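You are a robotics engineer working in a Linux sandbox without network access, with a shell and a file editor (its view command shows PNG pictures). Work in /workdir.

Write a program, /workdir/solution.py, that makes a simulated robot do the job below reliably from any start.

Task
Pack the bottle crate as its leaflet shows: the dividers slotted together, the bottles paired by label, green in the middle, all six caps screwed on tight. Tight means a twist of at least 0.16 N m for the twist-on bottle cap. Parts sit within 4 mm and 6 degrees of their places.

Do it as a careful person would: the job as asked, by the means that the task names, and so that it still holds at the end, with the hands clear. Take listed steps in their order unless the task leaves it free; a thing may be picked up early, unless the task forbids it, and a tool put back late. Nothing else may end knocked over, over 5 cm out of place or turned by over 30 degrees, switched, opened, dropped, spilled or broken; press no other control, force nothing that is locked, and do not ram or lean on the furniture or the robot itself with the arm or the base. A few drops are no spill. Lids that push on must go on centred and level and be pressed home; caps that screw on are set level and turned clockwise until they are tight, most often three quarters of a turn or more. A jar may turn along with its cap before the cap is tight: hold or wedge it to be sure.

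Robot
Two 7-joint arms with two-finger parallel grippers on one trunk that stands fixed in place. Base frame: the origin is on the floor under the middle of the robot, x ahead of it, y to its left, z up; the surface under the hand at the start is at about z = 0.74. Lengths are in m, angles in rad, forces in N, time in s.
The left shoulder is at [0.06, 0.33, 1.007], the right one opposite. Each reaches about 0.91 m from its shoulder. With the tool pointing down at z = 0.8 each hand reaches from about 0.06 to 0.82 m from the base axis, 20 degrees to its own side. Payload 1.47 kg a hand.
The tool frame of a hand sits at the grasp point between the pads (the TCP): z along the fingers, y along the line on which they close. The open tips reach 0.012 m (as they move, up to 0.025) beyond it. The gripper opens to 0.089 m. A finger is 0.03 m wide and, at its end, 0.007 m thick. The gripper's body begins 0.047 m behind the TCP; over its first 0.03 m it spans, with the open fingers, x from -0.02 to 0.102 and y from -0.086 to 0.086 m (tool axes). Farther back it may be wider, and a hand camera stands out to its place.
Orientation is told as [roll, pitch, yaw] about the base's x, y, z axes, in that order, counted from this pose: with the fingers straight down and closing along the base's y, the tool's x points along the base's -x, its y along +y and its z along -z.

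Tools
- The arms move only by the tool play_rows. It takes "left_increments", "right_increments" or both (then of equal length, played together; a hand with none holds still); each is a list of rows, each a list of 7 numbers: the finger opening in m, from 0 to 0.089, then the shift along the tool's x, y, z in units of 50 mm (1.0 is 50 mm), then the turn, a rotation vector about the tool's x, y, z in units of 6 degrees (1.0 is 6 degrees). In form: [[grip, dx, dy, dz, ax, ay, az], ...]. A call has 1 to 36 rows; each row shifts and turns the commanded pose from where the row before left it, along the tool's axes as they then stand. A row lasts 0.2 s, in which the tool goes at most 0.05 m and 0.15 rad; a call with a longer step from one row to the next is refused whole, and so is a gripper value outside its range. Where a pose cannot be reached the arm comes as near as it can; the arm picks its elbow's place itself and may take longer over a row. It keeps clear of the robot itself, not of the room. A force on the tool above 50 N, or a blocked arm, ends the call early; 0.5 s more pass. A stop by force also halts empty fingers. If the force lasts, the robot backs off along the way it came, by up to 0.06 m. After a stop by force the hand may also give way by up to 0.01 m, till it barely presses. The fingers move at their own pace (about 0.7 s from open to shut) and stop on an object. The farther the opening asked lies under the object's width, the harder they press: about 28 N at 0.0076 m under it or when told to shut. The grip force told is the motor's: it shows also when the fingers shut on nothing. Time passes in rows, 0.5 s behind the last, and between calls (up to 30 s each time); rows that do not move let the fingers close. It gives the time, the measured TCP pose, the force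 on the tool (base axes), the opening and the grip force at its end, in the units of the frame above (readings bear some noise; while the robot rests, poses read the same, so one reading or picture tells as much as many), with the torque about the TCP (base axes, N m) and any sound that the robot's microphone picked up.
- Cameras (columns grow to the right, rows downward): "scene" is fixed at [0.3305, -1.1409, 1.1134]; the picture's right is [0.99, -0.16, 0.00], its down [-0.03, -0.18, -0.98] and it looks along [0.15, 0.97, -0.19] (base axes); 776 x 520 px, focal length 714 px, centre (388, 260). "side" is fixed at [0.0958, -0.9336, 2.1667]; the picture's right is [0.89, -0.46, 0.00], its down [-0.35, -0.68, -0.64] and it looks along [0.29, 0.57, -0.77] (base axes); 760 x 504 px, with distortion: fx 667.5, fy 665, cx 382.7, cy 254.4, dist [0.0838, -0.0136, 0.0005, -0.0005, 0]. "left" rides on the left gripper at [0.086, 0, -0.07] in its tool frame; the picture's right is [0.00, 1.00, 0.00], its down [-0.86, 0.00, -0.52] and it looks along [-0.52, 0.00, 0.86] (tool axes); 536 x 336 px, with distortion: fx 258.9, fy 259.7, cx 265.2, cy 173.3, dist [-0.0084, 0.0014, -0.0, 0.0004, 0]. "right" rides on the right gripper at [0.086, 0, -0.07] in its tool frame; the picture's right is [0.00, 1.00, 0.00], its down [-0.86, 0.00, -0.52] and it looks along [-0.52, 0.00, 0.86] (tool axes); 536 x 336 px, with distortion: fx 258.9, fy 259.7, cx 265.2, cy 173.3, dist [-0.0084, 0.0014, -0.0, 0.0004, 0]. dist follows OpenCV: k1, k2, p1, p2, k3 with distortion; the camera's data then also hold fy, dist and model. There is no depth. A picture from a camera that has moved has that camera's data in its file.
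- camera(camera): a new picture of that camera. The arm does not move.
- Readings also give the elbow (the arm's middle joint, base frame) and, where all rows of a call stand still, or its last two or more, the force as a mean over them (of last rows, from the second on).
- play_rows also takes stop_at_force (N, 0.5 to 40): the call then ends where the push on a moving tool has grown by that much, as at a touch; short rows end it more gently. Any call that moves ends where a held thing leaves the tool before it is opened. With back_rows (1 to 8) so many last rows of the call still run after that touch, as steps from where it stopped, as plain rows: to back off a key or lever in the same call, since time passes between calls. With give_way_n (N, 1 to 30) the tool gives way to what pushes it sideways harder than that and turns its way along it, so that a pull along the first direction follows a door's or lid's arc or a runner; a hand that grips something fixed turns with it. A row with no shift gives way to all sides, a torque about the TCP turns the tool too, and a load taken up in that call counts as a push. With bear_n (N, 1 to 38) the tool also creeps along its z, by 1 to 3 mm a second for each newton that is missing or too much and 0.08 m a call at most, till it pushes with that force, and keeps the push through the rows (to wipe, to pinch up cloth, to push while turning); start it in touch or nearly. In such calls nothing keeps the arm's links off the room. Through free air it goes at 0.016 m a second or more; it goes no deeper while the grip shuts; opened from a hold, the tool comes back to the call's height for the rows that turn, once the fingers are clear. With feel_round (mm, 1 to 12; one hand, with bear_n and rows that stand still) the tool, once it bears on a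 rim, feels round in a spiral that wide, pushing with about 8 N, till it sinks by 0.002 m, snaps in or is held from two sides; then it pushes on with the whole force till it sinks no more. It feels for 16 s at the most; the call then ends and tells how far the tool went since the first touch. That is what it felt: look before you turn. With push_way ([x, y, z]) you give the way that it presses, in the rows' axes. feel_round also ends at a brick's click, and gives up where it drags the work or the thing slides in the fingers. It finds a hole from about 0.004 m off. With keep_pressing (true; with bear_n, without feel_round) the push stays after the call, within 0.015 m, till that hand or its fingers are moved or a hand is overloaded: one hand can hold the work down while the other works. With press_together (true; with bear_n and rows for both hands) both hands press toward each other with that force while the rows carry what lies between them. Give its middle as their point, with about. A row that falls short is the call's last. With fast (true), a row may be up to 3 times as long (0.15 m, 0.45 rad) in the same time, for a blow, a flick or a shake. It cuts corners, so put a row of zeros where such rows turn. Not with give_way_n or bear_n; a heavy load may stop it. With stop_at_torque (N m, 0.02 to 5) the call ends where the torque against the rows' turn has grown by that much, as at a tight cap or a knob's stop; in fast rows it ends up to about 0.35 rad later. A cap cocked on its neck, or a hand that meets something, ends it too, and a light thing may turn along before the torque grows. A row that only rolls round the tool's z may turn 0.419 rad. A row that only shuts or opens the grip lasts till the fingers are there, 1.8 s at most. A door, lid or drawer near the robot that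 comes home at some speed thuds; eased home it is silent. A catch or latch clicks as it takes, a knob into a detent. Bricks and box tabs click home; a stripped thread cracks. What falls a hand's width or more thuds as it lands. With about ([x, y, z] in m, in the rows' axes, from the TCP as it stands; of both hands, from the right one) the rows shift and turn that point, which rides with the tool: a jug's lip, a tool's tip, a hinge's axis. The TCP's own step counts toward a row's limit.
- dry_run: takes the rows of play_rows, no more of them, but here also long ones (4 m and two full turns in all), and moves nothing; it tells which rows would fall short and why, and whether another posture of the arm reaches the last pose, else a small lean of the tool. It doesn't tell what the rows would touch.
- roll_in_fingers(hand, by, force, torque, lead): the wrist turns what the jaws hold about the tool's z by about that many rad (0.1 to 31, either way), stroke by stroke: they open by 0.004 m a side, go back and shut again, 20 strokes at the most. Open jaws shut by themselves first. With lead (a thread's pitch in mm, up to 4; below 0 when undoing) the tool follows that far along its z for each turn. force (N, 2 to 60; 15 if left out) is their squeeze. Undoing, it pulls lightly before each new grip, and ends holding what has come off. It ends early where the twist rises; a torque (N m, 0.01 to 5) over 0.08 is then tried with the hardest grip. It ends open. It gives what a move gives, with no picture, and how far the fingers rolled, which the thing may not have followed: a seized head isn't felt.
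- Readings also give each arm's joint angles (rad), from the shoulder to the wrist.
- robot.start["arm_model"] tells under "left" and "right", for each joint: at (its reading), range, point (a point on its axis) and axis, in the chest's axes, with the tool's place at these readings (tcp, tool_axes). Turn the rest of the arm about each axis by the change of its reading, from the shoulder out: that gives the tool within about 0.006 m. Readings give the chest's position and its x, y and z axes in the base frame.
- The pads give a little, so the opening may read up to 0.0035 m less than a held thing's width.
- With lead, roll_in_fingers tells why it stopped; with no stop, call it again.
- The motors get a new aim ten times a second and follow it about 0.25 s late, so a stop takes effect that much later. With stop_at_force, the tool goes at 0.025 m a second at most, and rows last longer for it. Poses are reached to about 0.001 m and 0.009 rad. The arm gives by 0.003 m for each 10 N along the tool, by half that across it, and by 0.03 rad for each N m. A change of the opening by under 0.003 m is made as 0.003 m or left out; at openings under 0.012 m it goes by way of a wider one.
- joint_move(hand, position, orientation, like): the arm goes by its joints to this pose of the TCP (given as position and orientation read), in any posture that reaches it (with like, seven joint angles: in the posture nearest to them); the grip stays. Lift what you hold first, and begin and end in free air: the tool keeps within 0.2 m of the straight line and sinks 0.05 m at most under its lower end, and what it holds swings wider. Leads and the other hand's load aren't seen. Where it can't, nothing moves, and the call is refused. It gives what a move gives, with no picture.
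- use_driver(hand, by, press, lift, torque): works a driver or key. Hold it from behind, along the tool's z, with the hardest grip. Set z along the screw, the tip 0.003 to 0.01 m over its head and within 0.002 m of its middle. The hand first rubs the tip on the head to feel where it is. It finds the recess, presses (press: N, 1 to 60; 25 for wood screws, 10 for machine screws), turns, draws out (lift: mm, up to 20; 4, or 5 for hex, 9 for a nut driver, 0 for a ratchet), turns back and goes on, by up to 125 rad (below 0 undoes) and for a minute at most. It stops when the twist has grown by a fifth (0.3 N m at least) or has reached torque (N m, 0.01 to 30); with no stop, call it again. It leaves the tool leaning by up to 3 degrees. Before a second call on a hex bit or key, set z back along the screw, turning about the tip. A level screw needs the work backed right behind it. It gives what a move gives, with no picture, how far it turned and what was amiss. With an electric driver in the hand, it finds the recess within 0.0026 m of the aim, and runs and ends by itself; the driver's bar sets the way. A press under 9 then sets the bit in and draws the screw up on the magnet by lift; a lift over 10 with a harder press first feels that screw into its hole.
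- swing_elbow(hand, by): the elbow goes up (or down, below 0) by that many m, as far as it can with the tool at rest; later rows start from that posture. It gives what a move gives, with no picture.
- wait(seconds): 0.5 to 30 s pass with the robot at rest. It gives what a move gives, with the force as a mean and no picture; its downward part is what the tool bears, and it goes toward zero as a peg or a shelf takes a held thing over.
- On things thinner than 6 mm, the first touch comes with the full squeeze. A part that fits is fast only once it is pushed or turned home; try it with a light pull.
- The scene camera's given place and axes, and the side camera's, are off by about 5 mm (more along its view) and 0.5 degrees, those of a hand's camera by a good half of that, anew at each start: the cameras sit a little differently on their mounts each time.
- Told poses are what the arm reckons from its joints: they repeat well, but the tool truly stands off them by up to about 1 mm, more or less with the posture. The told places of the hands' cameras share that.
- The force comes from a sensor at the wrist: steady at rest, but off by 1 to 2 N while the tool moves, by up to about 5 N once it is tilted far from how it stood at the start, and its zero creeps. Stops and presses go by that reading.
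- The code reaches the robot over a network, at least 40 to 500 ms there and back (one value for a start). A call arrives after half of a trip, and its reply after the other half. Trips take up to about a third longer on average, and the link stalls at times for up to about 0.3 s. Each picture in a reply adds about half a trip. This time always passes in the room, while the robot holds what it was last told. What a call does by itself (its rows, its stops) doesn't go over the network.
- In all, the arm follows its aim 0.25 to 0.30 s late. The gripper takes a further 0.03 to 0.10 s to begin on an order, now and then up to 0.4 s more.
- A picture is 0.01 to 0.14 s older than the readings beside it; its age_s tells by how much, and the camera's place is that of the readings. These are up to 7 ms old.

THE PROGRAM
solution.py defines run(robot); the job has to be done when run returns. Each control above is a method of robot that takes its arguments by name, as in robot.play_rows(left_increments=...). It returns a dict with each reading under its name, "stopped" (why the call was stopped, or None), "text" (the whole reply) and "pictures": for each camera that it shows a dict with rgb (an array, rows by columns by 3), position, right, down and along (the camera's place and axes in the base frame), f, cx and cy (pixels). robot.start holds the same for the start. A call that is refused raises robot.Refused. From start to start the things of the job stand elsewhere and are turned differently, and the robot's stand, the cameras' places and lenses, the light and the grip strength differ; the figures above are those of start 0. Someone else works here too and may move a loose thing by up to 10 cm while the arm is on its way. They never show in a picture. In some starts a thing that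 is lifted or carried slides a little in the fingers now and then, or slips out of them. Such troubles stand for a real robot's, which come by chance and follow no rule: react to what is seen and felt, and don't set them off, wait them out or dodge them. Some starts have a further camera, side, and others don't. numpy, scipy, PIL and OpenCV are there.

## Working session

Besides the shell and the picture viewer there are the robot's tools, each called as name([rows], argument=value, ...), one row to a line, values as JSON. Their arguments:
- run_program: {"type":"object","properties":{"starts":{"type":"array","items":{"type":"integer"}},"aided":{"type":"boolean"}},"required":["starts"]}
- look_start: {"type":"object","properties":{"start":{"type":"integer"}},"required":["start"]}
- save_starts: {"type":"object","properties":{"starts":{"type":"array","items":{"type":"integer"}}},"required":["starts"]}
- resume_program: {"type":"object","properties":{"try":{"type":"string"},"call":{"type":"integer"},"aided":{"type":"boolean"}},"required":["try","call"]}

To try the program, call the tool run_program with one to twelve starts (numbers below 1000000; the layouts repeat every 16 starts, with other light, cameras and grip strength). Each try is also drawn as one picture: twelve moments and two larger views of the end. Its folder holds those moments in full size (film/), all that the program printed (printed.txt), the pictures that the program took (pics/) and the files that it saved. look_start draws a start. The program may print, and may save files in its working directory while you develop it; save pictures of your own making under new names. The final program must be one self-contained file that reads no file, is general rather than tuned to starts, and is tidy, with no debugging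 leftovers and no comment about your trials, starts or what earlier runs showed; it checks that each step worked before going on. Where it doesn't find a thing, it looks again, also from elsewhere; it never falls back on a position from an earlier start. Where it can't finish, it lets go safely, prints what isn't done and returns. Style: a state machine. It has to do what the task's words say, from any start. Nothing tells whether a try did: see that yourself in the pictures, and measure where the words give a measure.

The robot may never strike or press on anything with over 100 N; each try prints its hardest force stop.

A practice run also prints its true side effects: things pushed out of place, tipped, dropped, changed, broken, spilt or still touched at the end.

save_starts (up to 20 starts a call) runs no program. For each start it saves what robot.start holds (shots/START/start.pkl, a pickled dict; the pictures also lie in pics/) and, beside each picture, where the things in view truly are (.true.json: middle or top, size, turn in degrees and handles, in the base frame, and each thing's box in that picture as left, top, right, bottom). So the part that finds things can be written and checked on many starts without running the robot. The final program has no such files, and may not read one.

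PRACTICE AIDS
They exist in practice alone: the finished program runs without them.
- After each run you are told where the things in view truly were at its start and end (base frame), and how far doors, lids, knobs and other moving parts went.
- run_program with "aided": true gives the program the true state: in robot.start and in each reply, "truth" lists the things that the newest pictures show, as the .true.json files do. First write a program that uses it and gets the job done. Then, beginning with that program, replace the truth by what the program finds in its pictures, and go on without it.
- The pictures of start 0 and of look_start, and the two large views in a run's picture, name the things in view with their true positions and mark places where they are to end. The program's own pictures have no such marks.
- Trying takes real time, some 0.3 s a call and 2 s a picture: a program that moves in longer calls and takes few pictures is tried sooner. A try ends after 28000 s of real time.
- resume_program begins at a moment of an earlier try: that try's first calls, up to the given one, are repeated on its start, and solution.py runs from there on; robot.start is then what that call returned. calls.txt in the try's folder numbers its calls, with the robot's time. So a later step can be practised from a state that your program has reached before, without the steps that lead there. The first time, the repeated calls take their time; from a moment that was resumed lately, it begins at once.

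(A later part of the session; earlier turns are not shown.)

```bash
cd /workdir && sed -n '421,$p' p_job.py
```

```text
        for thing in self.in_the_way(goal):
            self.shift(thing, [block(goal, CRATE_HALF + 0.025, RIM)])
        others = world.rack_solids() + [thing.solid() for thing in world.loose]
        arm, (point, yaw, pitch) = self.crate_grip(goal, others)

        def grip(crate, height=0.0):
            return np.array([*placed(crate, point), CRATE_GRIP_Z + height, crate[2] + yaw, pitch])

        self.use(arm, to_carry=True).opening = OPEN
        self.home_in(arm, lambda: grip(world.crate, 0.15), self.see_crate)
        arm.opening = 0.04
        reach_down(arm, grip(world.crate))
        grasp(arm, "crate")
        path = np.linspace(world.crate, goal, 9)
        swept = np.vstack([placed(place, CRATE_FLOOR) for place in path])
        height = max([TABLE + CAP_H] + [s[-1] for s in others if gaps(swept, [s]).min() < 0.012]) - TABLE + 0.014
        arm.move(grip(world.crate, 0.015), step=0.003)
        still_has(arm, "crate")
        arm.move(*(grip(place, height) for place in path), grip(goal, 0.03), step=0.02)
        still_has(arm, "crate")
        arm.move(grip(goal, -0.002), step=0.005, touch=6)
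        world.crate = goal
        let_go(arm, "crate")
        self.see_crate(self.look_down(arm, goal, TRAVEL_Z))
        if self.crate_spare(world.crate) < 0:
            raise Trouble("the crate has not come to a workable place")
        return State.DECIDE

    # -------------------------------------------------------------- dividers

    def divider_grip(self, place, hold):
        arm, others = self.right, [thing.solid() for thing in self.world.loose]
        return max((grip_pose(place, FLOOR, yaw, hold) for yaw in arm.yaws(place, place[2], np.pi)),
                   key=lambda pose: arm.rate(pose, 0.03, others))

    def grip_racked(self, slot, hold):
        arm, pose = self.right, self.divider_grip(self.world.slot(slot), hold)
        arm.opening = 0.028
        arm.travel(raised(pose, 0.06))
        reach_down(arm, pose)
        grasp(arm, RACK_SLOTS[slot])

    def draw_rack_near(self, distance):
        """Slide the rack toward the right shoulder by its nearest divider."""
        world, arm = self.world, self.right
        before, way = world.rack, heading(world.rack[2])
        way *= -np.sign(way @ heading(arm.bearing(world.rack)))
        nearest = min(world.racked, key=lambda slot: dist(world.slot(slot), arm.shoulder))
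        self.grip_racked(nearest, DIVIDER_HOLDS["long divider"])
        start = arm.pose.copy()
        arm.move(arm.at(start[:2] + distance * way), step=0.004, touch=12)
        world.rack = before + [*(arm.pose - start)[:2], 0]
        let_go(arm, "long divider")
        self.see_rack(self.look_down(arm, world.rack, TRAVEL_Z))
        if dist(before, world.rack) < 0.002:
            raise Trouble("the rack does not come within reach")

    def take_divider(self):
        world, arm = self.world, self.use(self.right, to_carry=True)
        slot = world.racked[0]
        hold = DIVIDER_HOLDS[RACK_SLOTS[slot]]
        self.see_rack(self.look_down(arm, world.rack, TRAVEL_Z))
        while (spare := arm.spare(raised(self.divider_grip(world.slot(slot), hold), 0.035))) < 0:
            self.draw_rack_near(0.006 - spare)
        world.racked.remove(slot)
        self.grip_racked(slot, hold)
        lift(arm, RACK_SLOTS[slot], hold)
        arm.move(raised(arm.pose, 0.018), step=0.009)
        return State.FIT_DIVIDER

    def stand_divider(self, place, see):
        """Lower the carried divider into the grooves at place(), and let go once it stands on their floor."""
        arm = self.right
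        for nudge in NUDGES:
            self.see_hold(arm)
            self.home_in(arm, lambda: backed(raised(self.divider_grip(place(), arm.hold), 0.16), -0.035), see)
            pose = self.divider_grip(place(), arm.hold)
            pose[:2] = placed([*pose[:2], pose[3]], 0.0015 * nudge)
            if arm.spare(raised(pose, 0.035)) < 0:
                raise Trouble("the divider's grooves are out of reach")
            arm.move(raised(pose, 0.16))
            arm.settle(raised(pose, 0.078))
            off = arm.land(pose, 7)
            still_has(arm, arm.load)
            if off < 0.008:
                let_go(arm, arm.load)
                return
            arm.move(raised(pose, 0.08), step=0.01)
        raise Trouble("the divider does not go into its grooves")

    def divider_seated(self):
        """Press on the next seat with shut fingers: is a divider's top edge there, at its proper height?"""
        arm, world = self.use(self.right), self.world
        pose = self.divider_grip(world.seat(world.fitted), (0.028 if world.fitted else 0, DIVIDER_H + 0.024, 0))
        arm.opening = 0.002
        (arm.move if dist(arm.pose, pose) < 0.01 else arm.travel)(raised(pose, 0.02))
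        arm.jaws(0.002)
        seated = bool(arm.land(pose, 5, step=0.004) < 0.0035)
        arm.opening = 0.016
        arm.move(raised(pose, 0.03))
        return seated

    def fit_divider(self):
        world = self.world
        self.stand_divider(lambda: world.seat(world.fitted), self.see_crate)
        if not self.divider_seated():
            raise Trouble("the divider is not felt in its grooves")
        world.fitted += 1
        return State.DECIDE

    # -------------------------------------------------------------- bottles

    def take_bottle(self):
        world = self.world
        cell = world.next_cell()
        bottle = world.nearest(LABELS[cell[0]], self.left.shoulder)[0]
        self.take(self.left, bottle, Thing(bottle.kind, world.middle(cell), FLOOR))
        return State.PLACE_BOTTLE

    def place_bottle(self):
        world, arm = self.world, self.left
        cell = world.next_cell()

        def grip():
            pose = best_grip(arm, Thing(arm.load, world.middle(cell), FLOOR), arm.hold, world.solids())
            if pose is None:
                raise Trouble(f"the left hand cannot get at cell {cell}")
            return pose

        for nudge in NUDGES:
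            self.home_in(arm, lambda: raised(grip(), 0.165), self.see_crate)
            still_has(arm, arm.load)
            pose = grip_pose(placed([*world.middle(cell), arm.pose[3]], 0.003 * nudge), FLOOR, arm.pose[3], arm.hold)
            arm.settle(raised(pose, 0.16))
            arm.move(raised(pose, 0.1), step=0.015)
            if arm.land(pose, 6) < 0.025:
                break
            arm.move(raised(pose, 0.1), step=0.015)
            self.see_hold(arm)
        else:
            raise Trouble("the bottle does not go into its cell")
        return self.leave_in_cell(arm, cell, Stage.BOTTLE)

    def leave_in_cell(self, arm, cell, stage):
        """Let go of the bottle or the cap, and see that it sits where it should."""
        kind = arm.load
        let_go(arm, kind)
        arm.opening = OPEN
        arm.move(raised(arm.pose, 0.055))
        fit_top([self.eyes.view(arm)], self.world, cell, stage).require(0.38, f"{name_of(kind)} in cell {cell}")
        self.world.stage[cell] = stage
        return State.DECIDE

    # -------------------------------------------------------------- caps

    def take_cap(self):
        """Take a cap that the right hand can grip squarely; if there is none, move one to a free place."""
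        world, arm = self.world, self.right
        caps = np.roll(world.nearest("cap", world.crate), -(self.setbacks() // 2))
        for hold in CAP_HOLDS[:2]:
            for cap in caps:
                if cap.flat() and best_grip(arm, cap, hold, world.solids(but=cap)) is not None:
                    self.take(arm, cap)
                    return State.START_CAP
        for cap in caps:
            if any(best_hold(a, [cap], world.solids(but=cap)) is not None for a in self.arms):
                self.shift(cap)
                return State.DECIDE
        raise Trouble("no cap lies where a hand can get at it")

    def turn_cap_over(self):
        """Pass the cap to the other hand, which takes it from the opposite side with crossed fingers."""
        giver = self.carrier()
        taker = self.other(giver)

        def facing(arm):
            return backed([0.52, 0.12 * giver.side, 1.02, np.pi / 2 * arm.side, np.pi / 2], arm.hold[1] - CAP_H / 2)

        giver.face_inward()
        taker.face_inward()
        taker.opening, taker.hold = 0.056, CAP_HOLDS[0]
        taker.settle(facing(taker))
        taker.roll(np.pi / 2 * giver.side, 0.3)
        giver.settle(backed(facing(giver), 0.03))
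        if giver.blocked(facing(giver), 6):
            raise Trouble("the cap met the other hand's fingers")
        grasp(taker, "cap")
        giver.load, taker.load = None, "cap"
        giver.jaws(0.056)
        draw_back(giver)
        still_has(taker, "cap")
        taker.park()
        return State.START_CAP

    def start_cap(self):
        """Set the cap level on a neck and run it down its thread."""
        world, arm = self.world, self.use(self.carrier())
        cell = world.next_cell()
        over = np.array([*world.middle(cell), 0.995, arm.easy_yaw(world.middle(cell)) + EASY_ROLL, 0])
        for nudge in NUDGES:
            arm.travel(over)
            still_has(arm, "cap")
            view = self.eyes.view(arm)
            held = fit_hold(view, arm.frame(), "cap", CAP_HOLDS[0])
            arm.hold = held.values if held.support > 0.5 else CAP_HOLDS[0]
            if np.any(np.abs(arm.hold - CAP_HOLDS[0]) > (0.003, 0.008, 0.1)):
                raise Trouble("the cap has slid in the fingers")
            mouth = placed([*self.see_top([view], cell), over[3]], 0.002 * nudge)
            pose = grip_pose(mouth, CAP_BASE, over[3], (0, arm.hold[1], 0))
            arm.settle(raised(pose, 0.026))
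            if arm.land(pose, 4, step=0.003) < 0.0075:
                break
            arm.move(raised(arm.pose, 0.03), step=0.01)
            if upturned(view, arm.hold):
                return State.TURN_CAP_OVER
        else:
            if self.setbacks() % 2:
                return State.TURN_CAP_OVER
            raise Trouble("the cap does not go over the neck")
        arm.roll(2 * EASY_ROLL, 0.3, bear_n=5, stop_at_torque=0.25)
        return self.leave_in_cell(arm, cell, Stage.CAPPED)

    def tighten_cap(self):
        """One hand holds a bottle by its shoulder from the side, the other turns its cap from above."""
        world = self.world
        cell = max(world.cells(Stage.CAPPED), key=lambda c: c[1])
        holder, turner = self.arms[::cell[1]]
        if turner.sideways() or turner.strained():
            turner.park()
        if not holder.sideways() or holder.strained():
            holder.face_inward()
        outward = world.crate[2] + cell[1] * np.pi / 2
        away = outward + turner.side * 2 * np.pi
        last, first = np.clip([away - 0.65, away + 0.65], *turner.yaw_range(world.middle(cell)))
        turner.opening = OPEN
        turner.travel([*world.middle(cell), 0.995, first, 0])
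        top = self.see_top([self.eyes.view(turner)], cell)

        def beside(xy, distance):
            return grip_pose(xy, FLOOR, outward, (distance, NECK_H - 0.0015, np.pi / 2))

        holder.opening = 0.054
        outside = beside(top, 0.11)
        holder.move(raised(outside, max(holder.pose[2] - outside[2], 0)), outside)
        holder.settle(beside(top, 0.065))
        if holder.blocked(beside(top, 0.014), 10):
            raise Trouble("the holding fingers met something")
        grasp(holder, "shoulder")
        holder.move(beside(world.middle(cell), 0.014))
        grip = grip_pose(self.see_top([self.eyes.view(turner)], cell), CAP_BASE + 0.0015, first, CAP_HOLDS[0])
        turner.opening = 0.05
        reach_down(turner, grip)
        for _ in range(10):
            grasp(turner, "cap")
            if (twist := self.stroke(turner, first - last)) >= TIGHT_TWIST:
                break
            turner.jaws(0.05)
            turner.adopt()
            turner.move(grip)
        else:
            raise Trouble("the cap does not get tight")
        world.stage[cell] = Stage.TIGHT
        print(f"A {LABELS[cell[0]]} bottle's cap is tight, at {twist:.2f} N m.")
        let_go(turner, "cap")
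        holder.jaws(0.054)
        draw_back(holder)
        return State.DECIDE

    @staticmethod
    def stroke(arm, angle):
        """Turn the gripped cap until it resists, then creep on; return the twist measured at rest."""
        slack = arm.twist()
        arm.roll(angle - 0.2, 0.05, stop_at_torque=TIGHT_TWIST + 0.06)
        for _ in range(5):
            arm.roll(0.04, 0.02)
            twist = arm.twist() - slack
            if twist >= TIGHT_TWIST:
                break
        return twist

    # -------------------------------------------------------------- ending

    def centre(self, cell, top):
        """Lift a capped bottle a little and stand it in the middle of its cell."""
        world, arm = self.world, self.right
        grip = grip_pose(top, CAP_BASE, arm.yaws(top, world.crate[2] + np.pi / 4, np.pi / 2)[0], CAP_HOLDS[0])
        arm.opening = 0.052
        arm.travel(raised(grip, 0.04))
        reach_down(arm, grip)
        grasp(arm, "cap")
        arm.move(raised(grip, 0.006), step=0.004)
        arm.settle(arm.at(world.middle(cell)))
        arm.move(arm.at(z=grip[2] - 0.002), step=0.003, touch=5)
        let_go(arm, "cap")

    def inspect(self):
        """Measure each capped bottle against its cell, and put right those that are off."""
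        world, arm = self.world, self.right
        arm.park()
        for limit in (0.0022, 0.003, 0.003, 0.003):
            views = [self.look_down(self.use(arm), placed(world.crate, [0.07 * end, 0]), 1.0, 0.5 * end)
                     for end in (-1, 1)]
            self.see_crate(*views)
            tops = {cell: self.see_top(views, cell) for cell in CELLS}
            astray = [cell for cell in CELLS if dist(tops[cell], world.middle(cell)) > limit]
            if not astray:
                return State.DONE
            for cell in astray:
                self.centre(cell, tops[cell])
        raise Trouble("a bottle does not stay in the middle of its cell")

    def clear_hands(self):
        """Let go of all that is not being carried, and take both hands up and away."""
        for arm in sorted(self.arms, key=lambda a: a.pose[4]):
            if arm.load and not has(arm, arm.load):
                arm.load = None
            if has(arm, "crate"):
                arm.move(arm.at(z=CRATE_GRIP_Z - 0.002), step=0.005, touch=6)
            if arm.opening == 0 and not arm.load:
                arm.jaws(min(arm.reading("grip_width") + 0.012, OPEN))
            if arm.sideways():
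                draw_back(arm)
            arm.park()

    def recover(self):
        world = self.world
        self.clear_hands()
        if len(world.racked) + world.fitted + (self.right.load in DIVIDERS) < len(SEATS):
            world.fitted += self.divider_seated()
            world.racked = list(RACK_SLOTS)[world.fitted:]
        return State.SURVEY

    def finish(self, done):
        for step in (self.clear_hands, self.put_down, self.clear_hands):
            try:
                step()
            except (Trouble, self.robot.Refused) as trouble:
                print(f"While clearing the hands: {trouble}")
        if done:
            print("The crate is packed and all six caps are tight.")
            return
        stages = self.world.stage.values()
        print(f"Not done: {len(SEATS) - self.world.fitted} dividers to fit, "
              f"{sum(s < Stage.BOTTLE for s in stages)} bottles to place, "
              f"{sum(s < Stage.TIGHT for s in stages)} caps to screw tight, and the last check.")


def run(robot):
    Job(robot).run()
```

```bash
cd /workdir && cat lg.sh; ./lg.sh 023_start1013 105 150 260; ls runs/023_start1013 runs/023_start1013/film
```

```text
#!/bin/bash
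# lg.sh run from to
awk -v a=$2 -v b=$3 '{if($1+0>0)n=$1+0} n>=a&&n<=b' runs/$1/printed.txt | sed -E 's/ q \[[^]]*\]//; s/; the commanded pose is now the measured one//; s/stopped in //; s/twist-on bottle //; s/, /,/g' | cut -c1-${4:-190}
105 190 fit_divider/divider_seated/jaws R [0.6089,-0.0317,0.8542] [0,0,-73] F [-0.3,0.1,-0.2] T [-0.01,-0.05,-0.01] w 0.0021 0.0 
106 192 fit_divider/divider_seated/land/move R [0.6088,-0.0313,0.8342] [0,0,-73] F [0.2,0.3,0.8] T [-0.04,0.03,0.0] w 0.0021 0.1 row 9 (right hand): TOUCH
107 194 fit_divider/divider_seated/move R [0.6081,-0.0315,0.8634] [0,0,-73] F [-0.2,0.1,-0.1] T [-0.03,-0.03,0.0] w 0.0161 0.1 
108 198 take_divider/look_down/travel/move R [0.5873,-0.2587,0.9501] [0,31,-172] F [-0.4,0.3,-0.2] T [-0.04,-0.07,-0.03] w 0.0888 0.1 
109 PIC right take_divider/look_down 
   FIT rack [ 0.6551 -0.2503  0.2428] sup 0.91 doubt 0.15 short divider err [40.1  9.7]
110 203 take_divider/grip_racked/travel/move R [0.6087,-0.2324,0.8725] [0,0,104] F [0.1,0.3,0.8] T [-0.05,0.03,0.0] w 0.0276 0.0 
111 204 take_divider/grip_racked/reach_down/settle/move R [0.6085,-0.2322,0.8456] [0,0,104] F [0.0,0.5,-0.1] T [-0.07,0.02,-0.01] w 0.0276 0.0 
112 205 take_divider/grip_racked/reach_down/settle/move R [0.6078,-0.2336,0.8468] [0,0,104] F [-0.2,0.3,-0.4] T [-0.06,-0.03,0.0] w 0.0276 0.0 
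113 206 take_divider/grip_racked/reach_down/settle/move R [0.6081,-0.2332,0.8459] [0,0,104] F [0.1,0.4,-0.2] T [-0.06,0.03,-0.01] w 0.0276 0.0 
114 208 grip_racked/reach_down/blocked/<genexpr>/move R [0.6078,-0.2331,0.8111] [0,0,104] F [-0.2,0.3,0.0] T [-0.05,-0.02,-0.01] w 0.0276 0.0 
115 209 take_divider/grip_racked/grasp/jaws R [0.6079,-0.2331,0.8113] [0,0,104] F [0.0,0.6,-0.2] T [-0.1,0.01,0.0] w 0.0028 24.8 
116 211 take_divider/lift/move R [0.6076,-0.2334,0.8265] [0,0,104] F [-0.4,0.5,0.0] T [-0.08,-0.05,-0.01] w 0.0028 25.2 
117 212 take_divider/move R [0.6076,-0.2332,0.8447] [0,0,104] F [-0.2,0.3,-0.1] T [-0.04,-0.03,0.0] w 0.0028 24.6 
118 215 fit_divider/stand_divider/see_hold/travel/move R [0.5536,-0.1248,0.9885] [0,0,140] F [0.3,0.0,0.2] T [-0.01,0.06,0.0] w 0.0 23.2 heard: thud | row 10 (right hand): the held thing left the tool
FIT_DIVIDER: row 10 (right hand): the held thing left the tool
119 216 recover/clear_hands/jaws R [0.5535,-0.1245,0.9885] [0,0,140] F [0.1,0.5,-0.1] T [-0.08,0.01,0.0] w 0.012 0.1 
120 218 recover/clear_hands/park/travel/move R [0.5505,-0.4195,1.0802] [0,0,140] F [-0.2,0.6,0.2] T [-0.08,-0.03,-0.01] w 0.012 0.1 
121 221 recover/clear_hands/park/swing R [0.5502,-0.4203,1.0798] [0,0,-135] F [0.1,0.3,-0.3] T [-0.03,0.03,-0.01] w 0.012 0.1 
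122 225 recover/divider_seated/travel/move R [0.5471,-0.0505,0.8558] [0,0,-73] F [-0.1,0.1,0.2] T [-0.02,0.0,-0.01] w 0.0021 0.0 
123 226 recover/divider_seated/jaws R [0.5466,-0.0505,0.8558] [0,0,-73] F [-0.1,0.4,0.2] T [-0.06,-0.01,-0.01] w 0.0021 0.1 
124 228 recover/divider_seated/land/move R [0.5469,-0.0497,0.8255] [0,0,-73] F [0.1,0.5,0.1] T [-0.08,0.03,0.01] w 0.0021 0.1 
125 230 recover/divider_seated/move R [0.5471,-0.0507,0.8658] [0,0,-73] F [0.2,0.0,-0.3] T [0.0,0.03,0.0] w 0.0161 0.0 
126 233 survey/use/park/travel/move R [0.5501,-0.4202,1.0809] [0,0,-72] F [-0.5,0.2,0.2] T [-0.05,-0.06,0.0] w 0.0161 0.0 
127 235 survey/use/park/swing R [0.5502,-0.42,1.0805] [0,0,-135] F [0.1,0.2,-0.4] T [-0.04,0.03,-0.01] w 0.0161 0.1 
128 237 survey/look_down/travel/move L [0.48,0.3558,1.0998] [0,31,-177] F [0.5,-1.0,-0.3] T [0.11,0.04,0.09] w 0.0888 0.1 
129 PIC left survey/look_down 
130 240 survey/look_down/travel/move L [0.7292,0.3301,1.1009] [0,31,-180] F [0.4,-1.1,-0.1] T [0.13,0.04,0.09] w 0.0888 0.0 
131 PIC left survey/look_down 
132 243 survey/look_down/travel/move L [0.5553,0.1269,1.1002] [0,31,158] F [0.0,-1.1,-0.2] T [0.13,-0.03,0.09] w 0.0888 0.0 
133 PIC left survey/look_down 
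134 247 survey/use/park/travel/move L [0.5503,0.4197,1.0799] [0,0,158] F [0.4,-0.5,0.2] T [0.06,0.05,0.0] w 0.0888 0.1 
135 248 survey/use/park/swing L [0.5502,0.4194,1.0799] [0,0,135] F [0.2,-0.3,0.3] T [0.03,0.03,0.0] w 0.0888 0.0 
136 251 survey/look_down/travel/move R [0.4602,-0.059,1.0993] [0,31,-146] F [-0.9,0.6,0.0] T [-0.06,-0.12,-0.08] w 0.0888 0.0 
137 PIC right survey/look_down 
138 253 survey/look_down/travel/move R [0.6719,-0.1397,1.0995] [0,31,-163] F [-0.7,0.2,0.5] T [-0.02,-0.06,-0.03] w 0.0888 0.1 
139 PIC right survey/look_down 
140 255 survey/look_down/travel/move R [0.4894,-0.2877,1.0999] [0,31,-174] F [-0.5,0.1,0.1] T [-0.02,-0.05,-0.02] w 0.0888 0.0 
141 PIC right survey/look_down 
142 261 take_divider/look_down/travel/move R [0.5853,-0.2596,0.95] [0,31,-172] F [0.0,0.2,0.9] T [-0.03,0.06,-0.03] w 0.0888 0.0 
143 PIC right take_divider/look_down 
   FIT rack [ 0.6543 -0.2502  0.2477] sup 0.69 doubt 0.19 short divider err [ 35.3 -92.2]
144 265 take_divider/grip_racked/travel/move R [0.6061,-0.2327,0.872] [0,0,104] F [-0.6,0.4,0.4] T [-0.05,-0.08,-0.01] w 0.0276 0.1 
145 266 take_divider/grip_racked/reach_down/settle/move R [0.6053,-0.2326,0.8459] [0,0,104] F [0.0,0.5,-0.2] T [-0.07,0.02,0.0] w 0.0276 0.0 
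146 267 take_divider/grip_racked/reach_down/settle/move R [0.6065,-0.2337,0.8459] [0,0,104] F [0.1,0.4,-0.2] T [-0.05,0.02,0.0] w 0.0276 0.0 
147 269 grip_racked/reach_down/blocked/<genexpr>/move R [0.6067,-0.2342,0.8115] [0,0,104] F [-0.2,0.2,-0.1] T [-0.03,-0.04,0.0] w 0.0276 0.0 
148 271 take_divider/grip_racked/grasp/jaws R [0.6066,-0.2342,0.8116] [0,0,104] F [-0.1,0.3,0.2] T [-0.05,-0.02,0.0] w 0.0 22.4 
149 272 take_divider/grip_racked/grasp/jaws R [0.6066,-0.2342,0.8116] [0,0,104] F [-0.2,0.5,-0.4] T [-0.08,-0.04,0.0] w 0.0168 0.0 
TAKE_DIVIDER: the fingers closed to 0.0000 m,which is no short divider
150 274 recover/clear_hands/park/travel/move R [0.5495,-0.4202,1.08] [0,0,104] F [-0.1,0.9,-0.7] T [-0.14,0.0,-0.01] w 0.0168 0.1 
runs/023_start1013:
calls.txt
film
film.png
pics
printed.txt
solution.py
views.pkl

runs/023_start1013/film:
00_0s.png
01_24s.png
02_63s.png
03_91s.png
04_134s.png
05_168s.png
06_233s.png
07_294s.png
08_413s.png
09_511s.png
10_669s.png
11_730s.png
```

```bash
cd /workdir && cat p_vision.py
```

```text
# ------------------------------------------------------------------ pictures

# Middle hue, half width of the hue (degrees) and least saturation.
COLOURS = {"wood": (27, 11, 0.27), "gold": (47, 10, 0.42), "red": (2, 14, 0.35),
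           "green": (135, 35, 0.28), "blue": (222, 22, 0.36), "vivid": (0, 200, 0.27)}


class View:
    """A picture of a hand camera, rid of its colour cast.  A cast that is not yet known is read off the grey table."""

    def __init__(self, picture, frame, opening, load, mount, cast):
        self.picture, self.frame, self.load = picture, frame, load
        rgb = cv2.GaussianBlur(np.asarray(picture["rgb"], np.float32), (0, 0), 0.9)
        self.remount(mount)
        self.blind = np.zeros(rgb.shape[:2], np.float32)
        fingers = [side * finger for finger in finger_parts(opening) for side in ([1, 1, 1], [1, -1, 1])]
        self.blind = self.cover([finger @ frame[1].T + frame[0] for finger in fingers])
        self.cast = self.table_colour(rgb) if cast is None else cast
        self.rgb = rgb / self.cast * np.float32(110 / max(rgb.mean(), 1))
        self.masks = {}

    def table_colour(self, rgb):
        pixels = self.project(lattice(np.arange(0.42, 0.8, 0.01), np.arange(-0.3, 0.4, 0.01), [TABLE]))[None]
        colours = sample(rgb, pixels)[sample(self.blind, pixels, 1.0) < 0.5] + 1
        return np.median(colours / colours.mean(1, keepdims=True), 0)

    def remount(self, mount):
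        """Apply a correction of the camera's place and turn, given in the tool's axes."""
        picture, tool = self.picture, self.frame[1]
        self.place = picture["position"] + tool @ mount[:3]
        self.axes = Rotation.from_rotvec(tool @ mount[3:]).as_matrix() @ np.transpose(
            [picture["right"], picture["down"], picture["along"]])

    def project(self, points):
        picture = self.picture
        seen_from = (points - self.place) @ self.axes
        x, y = np.moveaxis(np.clip(seen_from[..., :2] / np.maximum(seen_from[..., 2:], 0.01), -3, 3), -1, 0)
        k1, k2, p1, p2 = picture["dist"][:4] if picture.get("dist") is not None else (0, 0, 0, 0)
        r2 = np.minimum(x * x + y * y, 2)
        gain = 1 + k1 * r2 + k2 * r2 ** 2
        x, y = x * gain + 2 * p1 * x * y + p2 * (r2 + 2 * x * x), y * gain + 2 * p2 * x * y + p1 * (r2 + 2 * y * y)
        return np.stack([x * picture["f"] + picture["cx"], y * picture.get("fy", picture["f"]) + picture["cy"]], -1)

    def mask(self, colour):
        """From 0 to 1, how well each pixel has the colour."""
        if colour not in self.masks:
            hue, saturation, value = cv2.split(cv2.cvtColor(self.rgb, cv2.COLOR_RGB2HSV))
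            middle, half, least = COLOURS[colour]
            self.masks[colour] = (np.clip((half - np.abs(wrap(hue - middle, 360))) / 6 + 0.5, 0, 1)
                                  * np.clip((saturation * value / (value + 5) - least) / 0.16 + 0.5, 0, 1))
        return self.masks[colour]

    def cover(self, parts):
        """1 on and around the fingers and these convex parts, else 0."""
        image = self.blind.copy()
        for part in parts:
            hull = cv2.convexHull(np.int32(np.round(self.project(part))))
            cv2.fillConvexPoly(image, hull, 1)
            cv2.polylines(image, [hull], True, 1, 5)
        return image


def sample(image, pixels, outside=0.0):
    return cv2.remap(image, np.float32(pixels), None, cv2.INTER_LINEAR, borderValue=outside)


class Eyes:
    """The hand cameras, with the corrections of their mounts and colours."""

    def __init__(self, robot):
        self.robot = robot
        self.mounts, self.casts = {}, {}

    def view(self, arm):
        picture = self.robot.camera(camera=arm.name)["pictures"][arm.name]
        load = [in_hand(arm.frame())(arm.hold, part) for part in parts_of(arm.load)] if arm.load else []
        view = View(picture, arm.frame(), float(arm.reading("grip_width")), load,
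                    self.mounts.get(arm.name, np.zeros(6)), self.casts.get(arm.name))
        self.casts[arm.name] = view.cast
        return view


# ------------------------------------------------------------------ shapes and their outlines

@dataclass
class Shape:
    """Convex parts of one colour, in a frame at the middle of the thing's base."""
    parts: list
    colour: str
    mouth: bool = False
    label: bool = False


def box(half, low, high, x=0.0):
    return lattice([x - half[0], x + half[0]], [-half[1], half[1]], [low, high])


def circle(radius, height, count=40):
    return np.c_[radius * heading(np.arange(count) * 2 * np.pi / count).T, np.full(count, height)]


CRATE = Shape([box(CRATE_HALF, 0, RIM - TABLE)], "wood")
CRATE_FLOOR = lattice(np.linspace(-1, 1, 11), np.linspace(-1, 1, 9), [0]) * [*CRATE_HALF, 0]
CAP = Shape([np.vstack([circle(CAP_R, 0), circle(CAP_R, CAP_H - 0.0012), circle(CAP_R - 0.0012, CAP_H)])], "gold")
MOUTH = Shape([], "vivid", mouth=True)
BOTTLE_PARTS = [np.vstack([circle(BOTTLE_R, 0), circle(BOTTLE_R, BODY_H), circle(NECK_R, NECK_H)]),
                np.vstack([circle(NECK_R, NECK_H), circle(NECK_R, BOTTLE_H)])]


def shape_of(kind):
    if kind == "cap":
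        return CAP
    if kind in DIVIDERS:
        return Shape([box((DIVIDERS[kind] / 2, DIVIDER_T / 2), 0, DIVIDER_H)], "wood")
    return Shape([np.vstack([circle(BOTTLE_R, h) for h in LABEL_H])], kind, mouth=True, label=True)


def parts_of(kind):
    return BOTTLE_PARTS if kind in LABELS.values() else shape_of(kind).parts


def rack_shape(racked):
    dividers = [box((DIVIDER_T / 2, DIVIDERS[RACK_SLOTS[slot]] / 2), WALL, WALL + DIVIDER_H, slot * RACK_PITCH)
                for slot in racked]
    return Shape([box(RACK_HALF, 0, WALL), *dividers], "wood")


def standing(base):
    """Maps a shape's points to the base frame, for a place (x, y) or (x, y, yaw) at this height."""
    return lambda place, points: placed(np.append(place, 0), points) + [0, 0, base]


def lying(values, points):
    """Maps a cap's points to the base frame, for its place, base and tilt."""
    middle = np.array([0, 0, CAP_H / 2])
    return Rotation.from_rotvec([*values[3:], 0]).apply(points - middle) + middle + values[:3]


def in_hand(frame):
    """Maps a shape's points to the base frame, for a hold."""
    return lambda hold, points: (points - [hold[0], 0, hold[1]]) @ tool_axes(0, hold[2]) @ frame[1].T + frame[0]


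def scenery(world, *but):
    """The convex parts of all that is known to stand about; but may name "crate", "rack" and loose things."""
    things = [(t.xy, t.base, parts_of(t.kind)) for t in world.loose if t not in but]
    if "rack" not in but and world.rack is not None:
        things.append((world.rack, TABLE, rack_shape(world.racked).parts))
    if "crate" not in but and world.crate is not None:
        things.append((world.crate, TABLE, CRATE.parts))
    things += [(world.middle(cell), FLOOR, BOTTLE_PARTS) for cell in CELLS if world.stage[cell] >= Stage.BOTTLE]
    things += [(world.middle(cell), CAP_BASE, CAP.parts) for cell in CELLS if world.stage[cell] >= Stage.CAPPED]
    return [standing(base)(place, part) for place, base, parts in things for part in parts]


def across(tangents):
    normals = tangents[:, ::-1] * [1, -1]
    return normals / np.maximum(np.linalg.norm(normals, axis=1, keepdims=True), 1e-9)


def outline(view, shape, put):
    """Points on the lines that a shape shows, their outward normals in the picture, and which are on a mouth."""
    groups = []
    pixels = [np.float32(view.project(put(part))) for part in shape.parts]
    corners = [cv2.convexHull(p, returnPoints=False)[:, 0] for p in pixels]
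    for index, (part, p, first) in enumerate(zip(shape.parts, pixels, corners)):
        second = np.roll(first, -1)
        ends = np.r_[0, np.cumsum(np.linalg.norm(p[second] - p[first], axis=1))]
        along = np.interp(np.arange(1, ends[-1] - 1e-3, 3), ends, np.arange(len(ends)))
        side, share = along.astype(int), (along % 1)[:, None]
        points = part[first[side]] * (1 - share) + part[second[side]] * share
        normals = across(p[second[side]] - p[first[side]]) * np.sign(cv2.contourArea(p[first], True))
        beyond = view.project(put(points)) + 3 * normals
        free = np.ones(len(points), bool)
        for other in set(range(len(pixels))) - {index}:
            hull = pixels[other][corners[other]]
            free &= np.array([cv2.pointPolygonTest(hull, tuple(b), False) < 0 for b in beyond], bool)
        if shape.label:
            eye = view.place - put(np.zeros(3))
            free &= points[:, 2] < LABEL_H[1] - 0.001
            free &= dist(eye, (0, 0)) > 0.045
        groups.append((points[free], normals[free], False))
    rings = (shape.label, BOTTLE_R, LABEL_H[1], False), (shape.mouth, MOUTH_R, BOTTLE_H, True)
    for wanted, radius, height, is_mouth in rings:
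        if wanted:
            points = circle(radius, height, 72)
            there = put(points)
            p = view.project(there)
            normals = across(np.roll(p, -1, 0) - np.roll(p, 1, 0))
            facing = np.sum((there - there.mean(0)) * (view.place - there), 1) / radius
            shown = is_mouth | (facing > 0.08 * np.linalg.norm(view.place - there, axis=1))
            groups.append((points[shown], normals[shown], is_mouth))
    return (np.vstack([g[0] for g in groups]), np.vstack([g[1] for g in groups]),
            np.concatenate([np.full(len(g[0]), g[2]) for g in groups]))


def evidence(view, shape, put, hidden, reach):
    """For the visible points of an outline: how much each half pixel along the normal looks like that line."""
    points, normals, on_mouth = outline(view, shape, put)
    pixels = view.project(put(points))
    if len(points):
        shown = sample(hidden, pixels[:, None] + [[-4], [4]] * normals[:, None], 1.0).max(1) < 0.5
        points, normals, on_mouth, pixels = points[shown], normals[shown], on_mouth[shown], pixels[shown]
    if not len(points):
        return points, normals, np.zeros((0, 4 * reach + 1))
    line = pixels[:, None] + np.arange(-2 * reach - 11, 2 * reach + 12)[:, None] / 2 * normals[:, None]
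    rgb, inside = sample(view.rgb, line), sample(view.mask(shape.colour), line)
    known = sample(hidden, line, 1.0) < 0.5

    def shifted(values, by):
        return values[:, 11 + by:values.shape[1] - 11 + by]

    step = np.linalg.norm(shifted(rgb, 1) - shifted(rgb, -1), axis=2)
    step *= np.clip(2 * (np.maximum(shifted(inside, -4), shifted(inside, -7)) - shifted(inside, 7)), 0, 1)
    pale = rgb[..., 2] + 0.5 * (rgb[..., 1] - rgb[..., 0])
    lip = min(LIP * view.picture["f"] / np.linalg.norm(put(points[-1]) - view.place), 7)
    pale = cv2.blur(pale, (int(lip / 2) * 2 + 1, 1))
    rises = [shifted(pale, 0) - shifted(pale, side * int(lip + 3.5)) for side in (-1, 1)]
    ridge = np.maximum(sum(rises) / 2, 0) * np.clip(np.minimum(*rises) / 4 + 0.5, 0, 1)
    return points, normals, np.where(on_mouth[:, None], ridge, step) * (shifted(known, 4) & shifted(known, -4))


def slopes(function, values):
    """The derivatives of an array-valued function by each of its arguments, along a new last axis."""
    base = function(values)
    return np.stack([(function(values + 1e-5 * unit) - base) / 1e-5 for unit in np.eye(len(values))], -1)


def measure(views, shape, put, values, hidden, reach):
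    """The evidence of all views, and how many pixels each point moves along its normal with each value."""
    strengths, moves = [], []
    for view, covered in zip(views, hidden):
        points, normals, strength = evidence(view, shape, lambda p: put(values, p), covered, reach)
        strengths.append(strength)
        moves.append(slopes(lambda v: np.sum(view.project(put(v, points)) * normals, 1), values))
    return np.vstack(strengths), np.vstack(moves)


def peaks(strength):
    """Offset in pixels, and weight, of the best line near the middle of each profile."""
    offsets = (np.arange(strength.shape[1]) - strength.shape[1] // 2) / 2
    left, middle, right = strength[:, :-2], strength[:, 1:-1], strength[:, 2:]
    merit = middle * (middle >= left) * (middle > right) / (1 + (offsets[1:-1] / 2) ** 2)
    pick = np.arange(len(strength)), merit.argmax(1)
    bend = np.maximum(2 * middle[pick] - left[pick] - right[pick], 1e-6)
    fine = np.clip((right[pick] - left[pick]) / bend / 4, -0.25, 0.25)
    return offsets[1:-1][pick[1]] + fine, (merit[pick] > 0) * middle[pick] ** 2 / (middle[pick] ** 2 + 9)


def solve(moves, offsets, weights, lag, spread, tolerance):
    """One robust least-squares step, drawn back toward the first guess (lag away, known to spread)."""
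    prior, change = np.diag(1 / np.square(spread)), np.zeros(len(lag))
    for _ in range(4):
        kept = weights / (1 + ((offsets - moves @ change) / tolerance) ** 2) ** 2
        normal = moves.T @ (kept[:, None] * moves) + prior
        change = np.linalg.solve(normal, moves.T @ (kept * offsets) - prior @ lag)
    return change, np.sqrt(np.diag(np.linalg.inv(normal)))


@dataclass
class Fit:
    """The values found, the share of the outline that the pictures bear out, and each value's uncertainty."""
    values: np.ndarray
    support: float
    doubt: np.ndarray

    def require(self, support, what):
        if self.support < support or self.doubt[:2].max() > 0.002:
            raise Trouble(f"the {what} is not seen")
        return self.values


def fit(views, shape, put, guess, spread, others=(), held=False):
    """Find the values near the guess for which the shape's outline lies on the lines in the views."""
    hidden = [view.blind if held else view.cover([*others, *view.load]) for view in views]
    values, spread = np.array(guess, float), np.array(spread)
    moves = measure(views, shape, put, values, hidden, 1)[1]
    if len(moves) < 15:
        return Fit(values, 0.0, spread)
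    widths = np.percentile(np.abs(moves), 90, axis=0) * spread
    reach = int(min(np.linalg.norm(widths), 60)) + 2
    strength, moves = measure(views, shape, put, values, hidden, reach)
    crests = (strength >= cv2.dilate(strength, np.ones((1, 5)))) * strength / (strength + 5)
    votes = cv2.GaussianBlur(np.pad(crests, ((0, 0), (8, 8))), (15, 1), 2.2)
    finest = 14 if len(values) < 5 else 1
    tries = lattice(*(np.linspace(-s, s, 2 * int(min(w / 1.5, finest)) + 3) for s, w in zip(spread, widths)))
    rows = np.arange(0, len(moves), 1 + len(moves) // 300)
    columns = np.clip(np.float32(2 * tries) @ np.float32(moves[rows].T) + 2 * reach + 8.5, 0, votes.shape[1] - 1)
    score = votes[rows, columns.astype(np.int32)].sum(1)
    values += tries[np.argmax(score * (1 - 0.03 * np.sum((tries / spread) ** 2, 1)))]
    for tolerance in (3, 2, 1.5, 1.5):
        strength, moves = measure(views, shape, put, values, hidden, 3)
        offsets, weights = peaks(strength)
        change, doubt = solve(moves, offsets, weights, values - guess, spread / 2, tolerance)
        values += change
    return Fit(values, np.sum((weights > 0.5) & (np.abs(offsets - moves @ change) < 1.2)) / (len(moves) + 5), doubt)


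# ------------------------------------------------------------------ finding things

def candidates(views, colour, solids, heights, yaws, count, others=()):
    """Rough places of a thing: its cross-sections are matched against maps of its colour at their heights."""
    step = 0.004
    axes = np.arange(0.16, 1.12, step), np.arange(-0.64, 0.76, step)
    ground = lattice(*axes).reshape(len(axes[0]), len(axes[1]), 2)
    total, watchers = np.zeros((2, len(heights), *ground.shape[:2]), np.float32)
    for view in views:
        shown = 1 - view.cover([*others, *view.load])
        for layer, z in enumerate(heights):
            pixels = view.project(np.dstack([ground, np.full(ground.shape[:2], z)]))
            total[layer] += sample(view.mask(colour) * shown, pixels)
            watchers[layer] += sample(shown, pixels)
    maps = total / (watchers + 0.3)
    half = int((max(np.hypot(s[0], s[1]) + np.hypot(s[3], s[4]) + s[5] for s in solids) + 0.024) / step)
    patch = lattice(*[np.arange(-half, half + 1) * step] * 2, [0]).reshape(2 * half + 1, -1, 3)
    scores = np.zeros((len(yaws), *ground.shape[:2]))
    for score, yaw in zip(scores, yaws):
        for plan, z in zip(maps, heights):
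            gap = gaps(within((0, 0, yaw), patch), [solid for solid in solids if solid[-1] > z])
            inner, outer = gap <= 0, (gap > 0.008) & (gap < 0.024)
            score += cv2.filter2D(plan, -1, np.float32(inner / inner.sum() - outer / outer.sum()))
    best, found = scores.max(0), []
    for _ in range(count):
        at = np.unravel_index(best.argmax(), best.shape)
        if best[at] < 0.04 * len(heights):
            break
        found.append(np.array([*ground[at], yaws[scores[:, at[0], at[1]].argmax()]]))
        best[np.linalg.norm(ground - ground[at], axis=2) < 0.03] = 0
    return found


def fit_crate(views, world, spread=(0.014, 0.014, 0.08)):
    return fit(views, CRATE, standing(TABLE), world.crate, spread, scenery(world, "crate"))


def fit_rack(views, world):
    shape = rack_shape(world.racked)
    return fit(views, shape, standing(TABLE), world.rack, (0.015, 0.015, 0.12), scenery(world, "rack"))


def fit_thing(views, world, thing, spread):
    if thing.flat():
        others = scenery(world, thing) if thing.kind == "cap" else ()
        return fit(views, shape_of(thing.kind), standing(TABLE), thing.xy, (spread, spread), others)
    return fit(views, CAP, lambda xy, points: lying([*xy, thing.base, *thing.tilt], points),
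               thing.xy, (spread, spread), scenery(world, thing, "rack"))


def fit_fallen(views, world, cap):
    """The place, base and tilt of a cap that may lie in any way."""
    tilts = [angle * heading(k * np.pi / 4) for angle, count in ((0, 1), (0.6, 8), (1.4, 4)) for k in range(count)]
    spread, others = (0.008, 0.008, 0.008, 0.3, 0.3), scenery(world, cap, "rack")
    return max((fit(views, CAP, lying, [*cap.xy, cap.base, *tilt], spread, others) for tilt in tilts),
               key=lambda one: one.support)


def fit_top(views, world, cell, stage):
    """The mouth, or the cap, of the bottle in a cell."""
    shape, base = (CAP, CAP_BASE) if stage >= Stage.CAPPED else (MOUTH, FLOOR)
    return fit(views, shape, standing(base), world.middle(cell), (0.008, 0.008))


def fit_hold(view, frame, kind, hold):
    return fit([view], shape_of(kind), in_hand(frame), hold, (0.008, 0.008, 0.12), held=True)


def upturned(view, hold):
    """Whether a held cap shows its open side: a bright far rim above a shaded inner wall."""
    inner, rim = (in_hand(view.frame)(hold, circle(radius, CAP_H)[np.arange(-6, 7)]) for radius in (0.016, 0.018))
    brightness = np.log(sample(view.rgb, view.project(np.stack([inner, rim])))[..., :2].mean(2) + 3)
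    return np.median(brightness[1] - brightness[0]) > 0.26


def best_of(fits, support, count=1):
    """The places of the best supported fits that lie apart."""
    places = []
    for one in sorted(fits, key=lambda f: -f.support):
        if one.support > support and all(dist(one.values, place) > 0.035 for place in places):
            places.append(one.values)
    return places[:count]


def find_crate(views, world, support):
    yaws = np.radians(np.arange(-90, 90, 6))
    colour = "wood" if max(world.stage.values()) == Stage.EMPTY else "vivid"
    guesses = candidates(views, colour, [block((0, 0, 0), CRATE_HALF, RIM)], [TABLE, RIM - 0.001], yaws, 6)
    fits = [fit_crate(views, replace(world, crate=guess)) for guess in guesses]
    return next(iter(best_of(fits, support)), None)


def find_rack(views, world):
    guesses = candidates(views, "wood", [block((0, 0, 0), RACK_HALF, RIM)], [FLOOR], np.radians(np.arange(-45, 45, 6)),
                         3, scenery(world))
    fits = [fit_rack(views, replace(world, rack=guess + [0, 0, quarter * np.pi / 2]))
            for guess in guesses for quarter in range(4)]
    return next(iter(best_of(fits, 0.5)), None)


def cap_candidates(views, base, count, others):
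    return candidates(views, "gold", [post((0, 0), CAP_R, RIM)], [base + CAP_H / 2], [0], count, others)


def find_loose(views, world, kind, count):
    """Up to count caps, or bottles of one colour, that stand on the table clear of all that is known."""
    if kind == "cap":
        guesses = cap_candidates(views, TABLE, count + 3, scenery(world))
    else:
        guesses = candidates(views, kind, [post((0, 0), BOTTLE_R, RIM)], TABLE + np.array([0.03, 0.05, 0.07]), [0], 10)
    fits = [fit_thing(views, world, Thing(kind, guess[:2]), 0.008 if kind == "cap" else 0.024) for guess in guesses]
    fits = [one for one in fits if gaps(np.append(one.values, 0), world.solids()) > 0.012]
    return [Thing(kind, xy) for xy in best_of(fits, 0.48 if kind == "cap" else 0.35, count)]


def find_fallen(views, world):
    """A list of the most likely cap that lies tilted or on top of something, if there is one.

    Its base is taken a little low, as a bright open rim draws the fit upward.
    """
    guesses = [Thing("cap", guess[:2], base) for base in (TABLE + 0.008, TABLE + 0.022)
               for guess in cap_candidates(views, base, 2, scenery(world, "rack"))]
    fits = [fit_fallen(sorted(views, key=lambda view: dist(view.place, cap.xy))[:5], world, cap) for cap in guesses]
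    return [Thing("cap", values[:2], max(values[2] - 0.003, TABLE), tuple(values[3:]))
            for values in best_of([one for one in fits if -0.003 < one.values[2] - TABLE < 0.04], 0.58)]


def fit_mount(views, crate):
    """The correction of a camera's mount that makes its views of the crate agree.  They are left corrected."""
    put, matches = standing(TABLE), []

    def floating(values, points):
        return standing(TABLE + values[3])(values[:3], points)

    for view in views:
        own = fit([view], CRATE, floating, [*crate, 0], (0.018, 0.018, 0.05, 0.006))
        if own.support > 0.55:
            points, normals, strength = evidence(view, CRATE, lambda p: floating(own.values, p), view.blind, 3)
            offsets, weights = peaks(strength)
            lines = np.sum(view.project(floating(own.values, points)) * normals, 1) + offsets
            matches.append((view, points, normals, lines, weights))
    if len(matches) < 5:
        raise Trouble("the crate is not seen from all round")

    def misses(values):
        """Values: the crate's place, the mount, and by how many pixels outlines look too large."""
        for view in views:
            view.remount(values[3:9])
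        return np.concatenate([np.sum(view.project(put(values[:3], points)) * normals, 1) + values[9] - lines
                               for view, points, normals, lines, _ in matches])

    guess = np.r_[crate, np.zeros(7)]
    spread = np.r_[0.01, 0.01, 0.1, [0.003] * 3, [0.005] * 3, 0.5]
    values, weights = guess.copy(), np.concatenate([match[-1] for match in matches])
    for tolerance in (30, 3, 1.5, 1):
        values += solve(slopes(misses, values), -misses(values), weights, values - guess, spread, tolerance)[0]
    if np.average(np.abs(misses(values)) < 1.2, weights=weights) < 0.8:
        raise Trouble("the pictures of the crate do not agree")
    return values[3:9]
```

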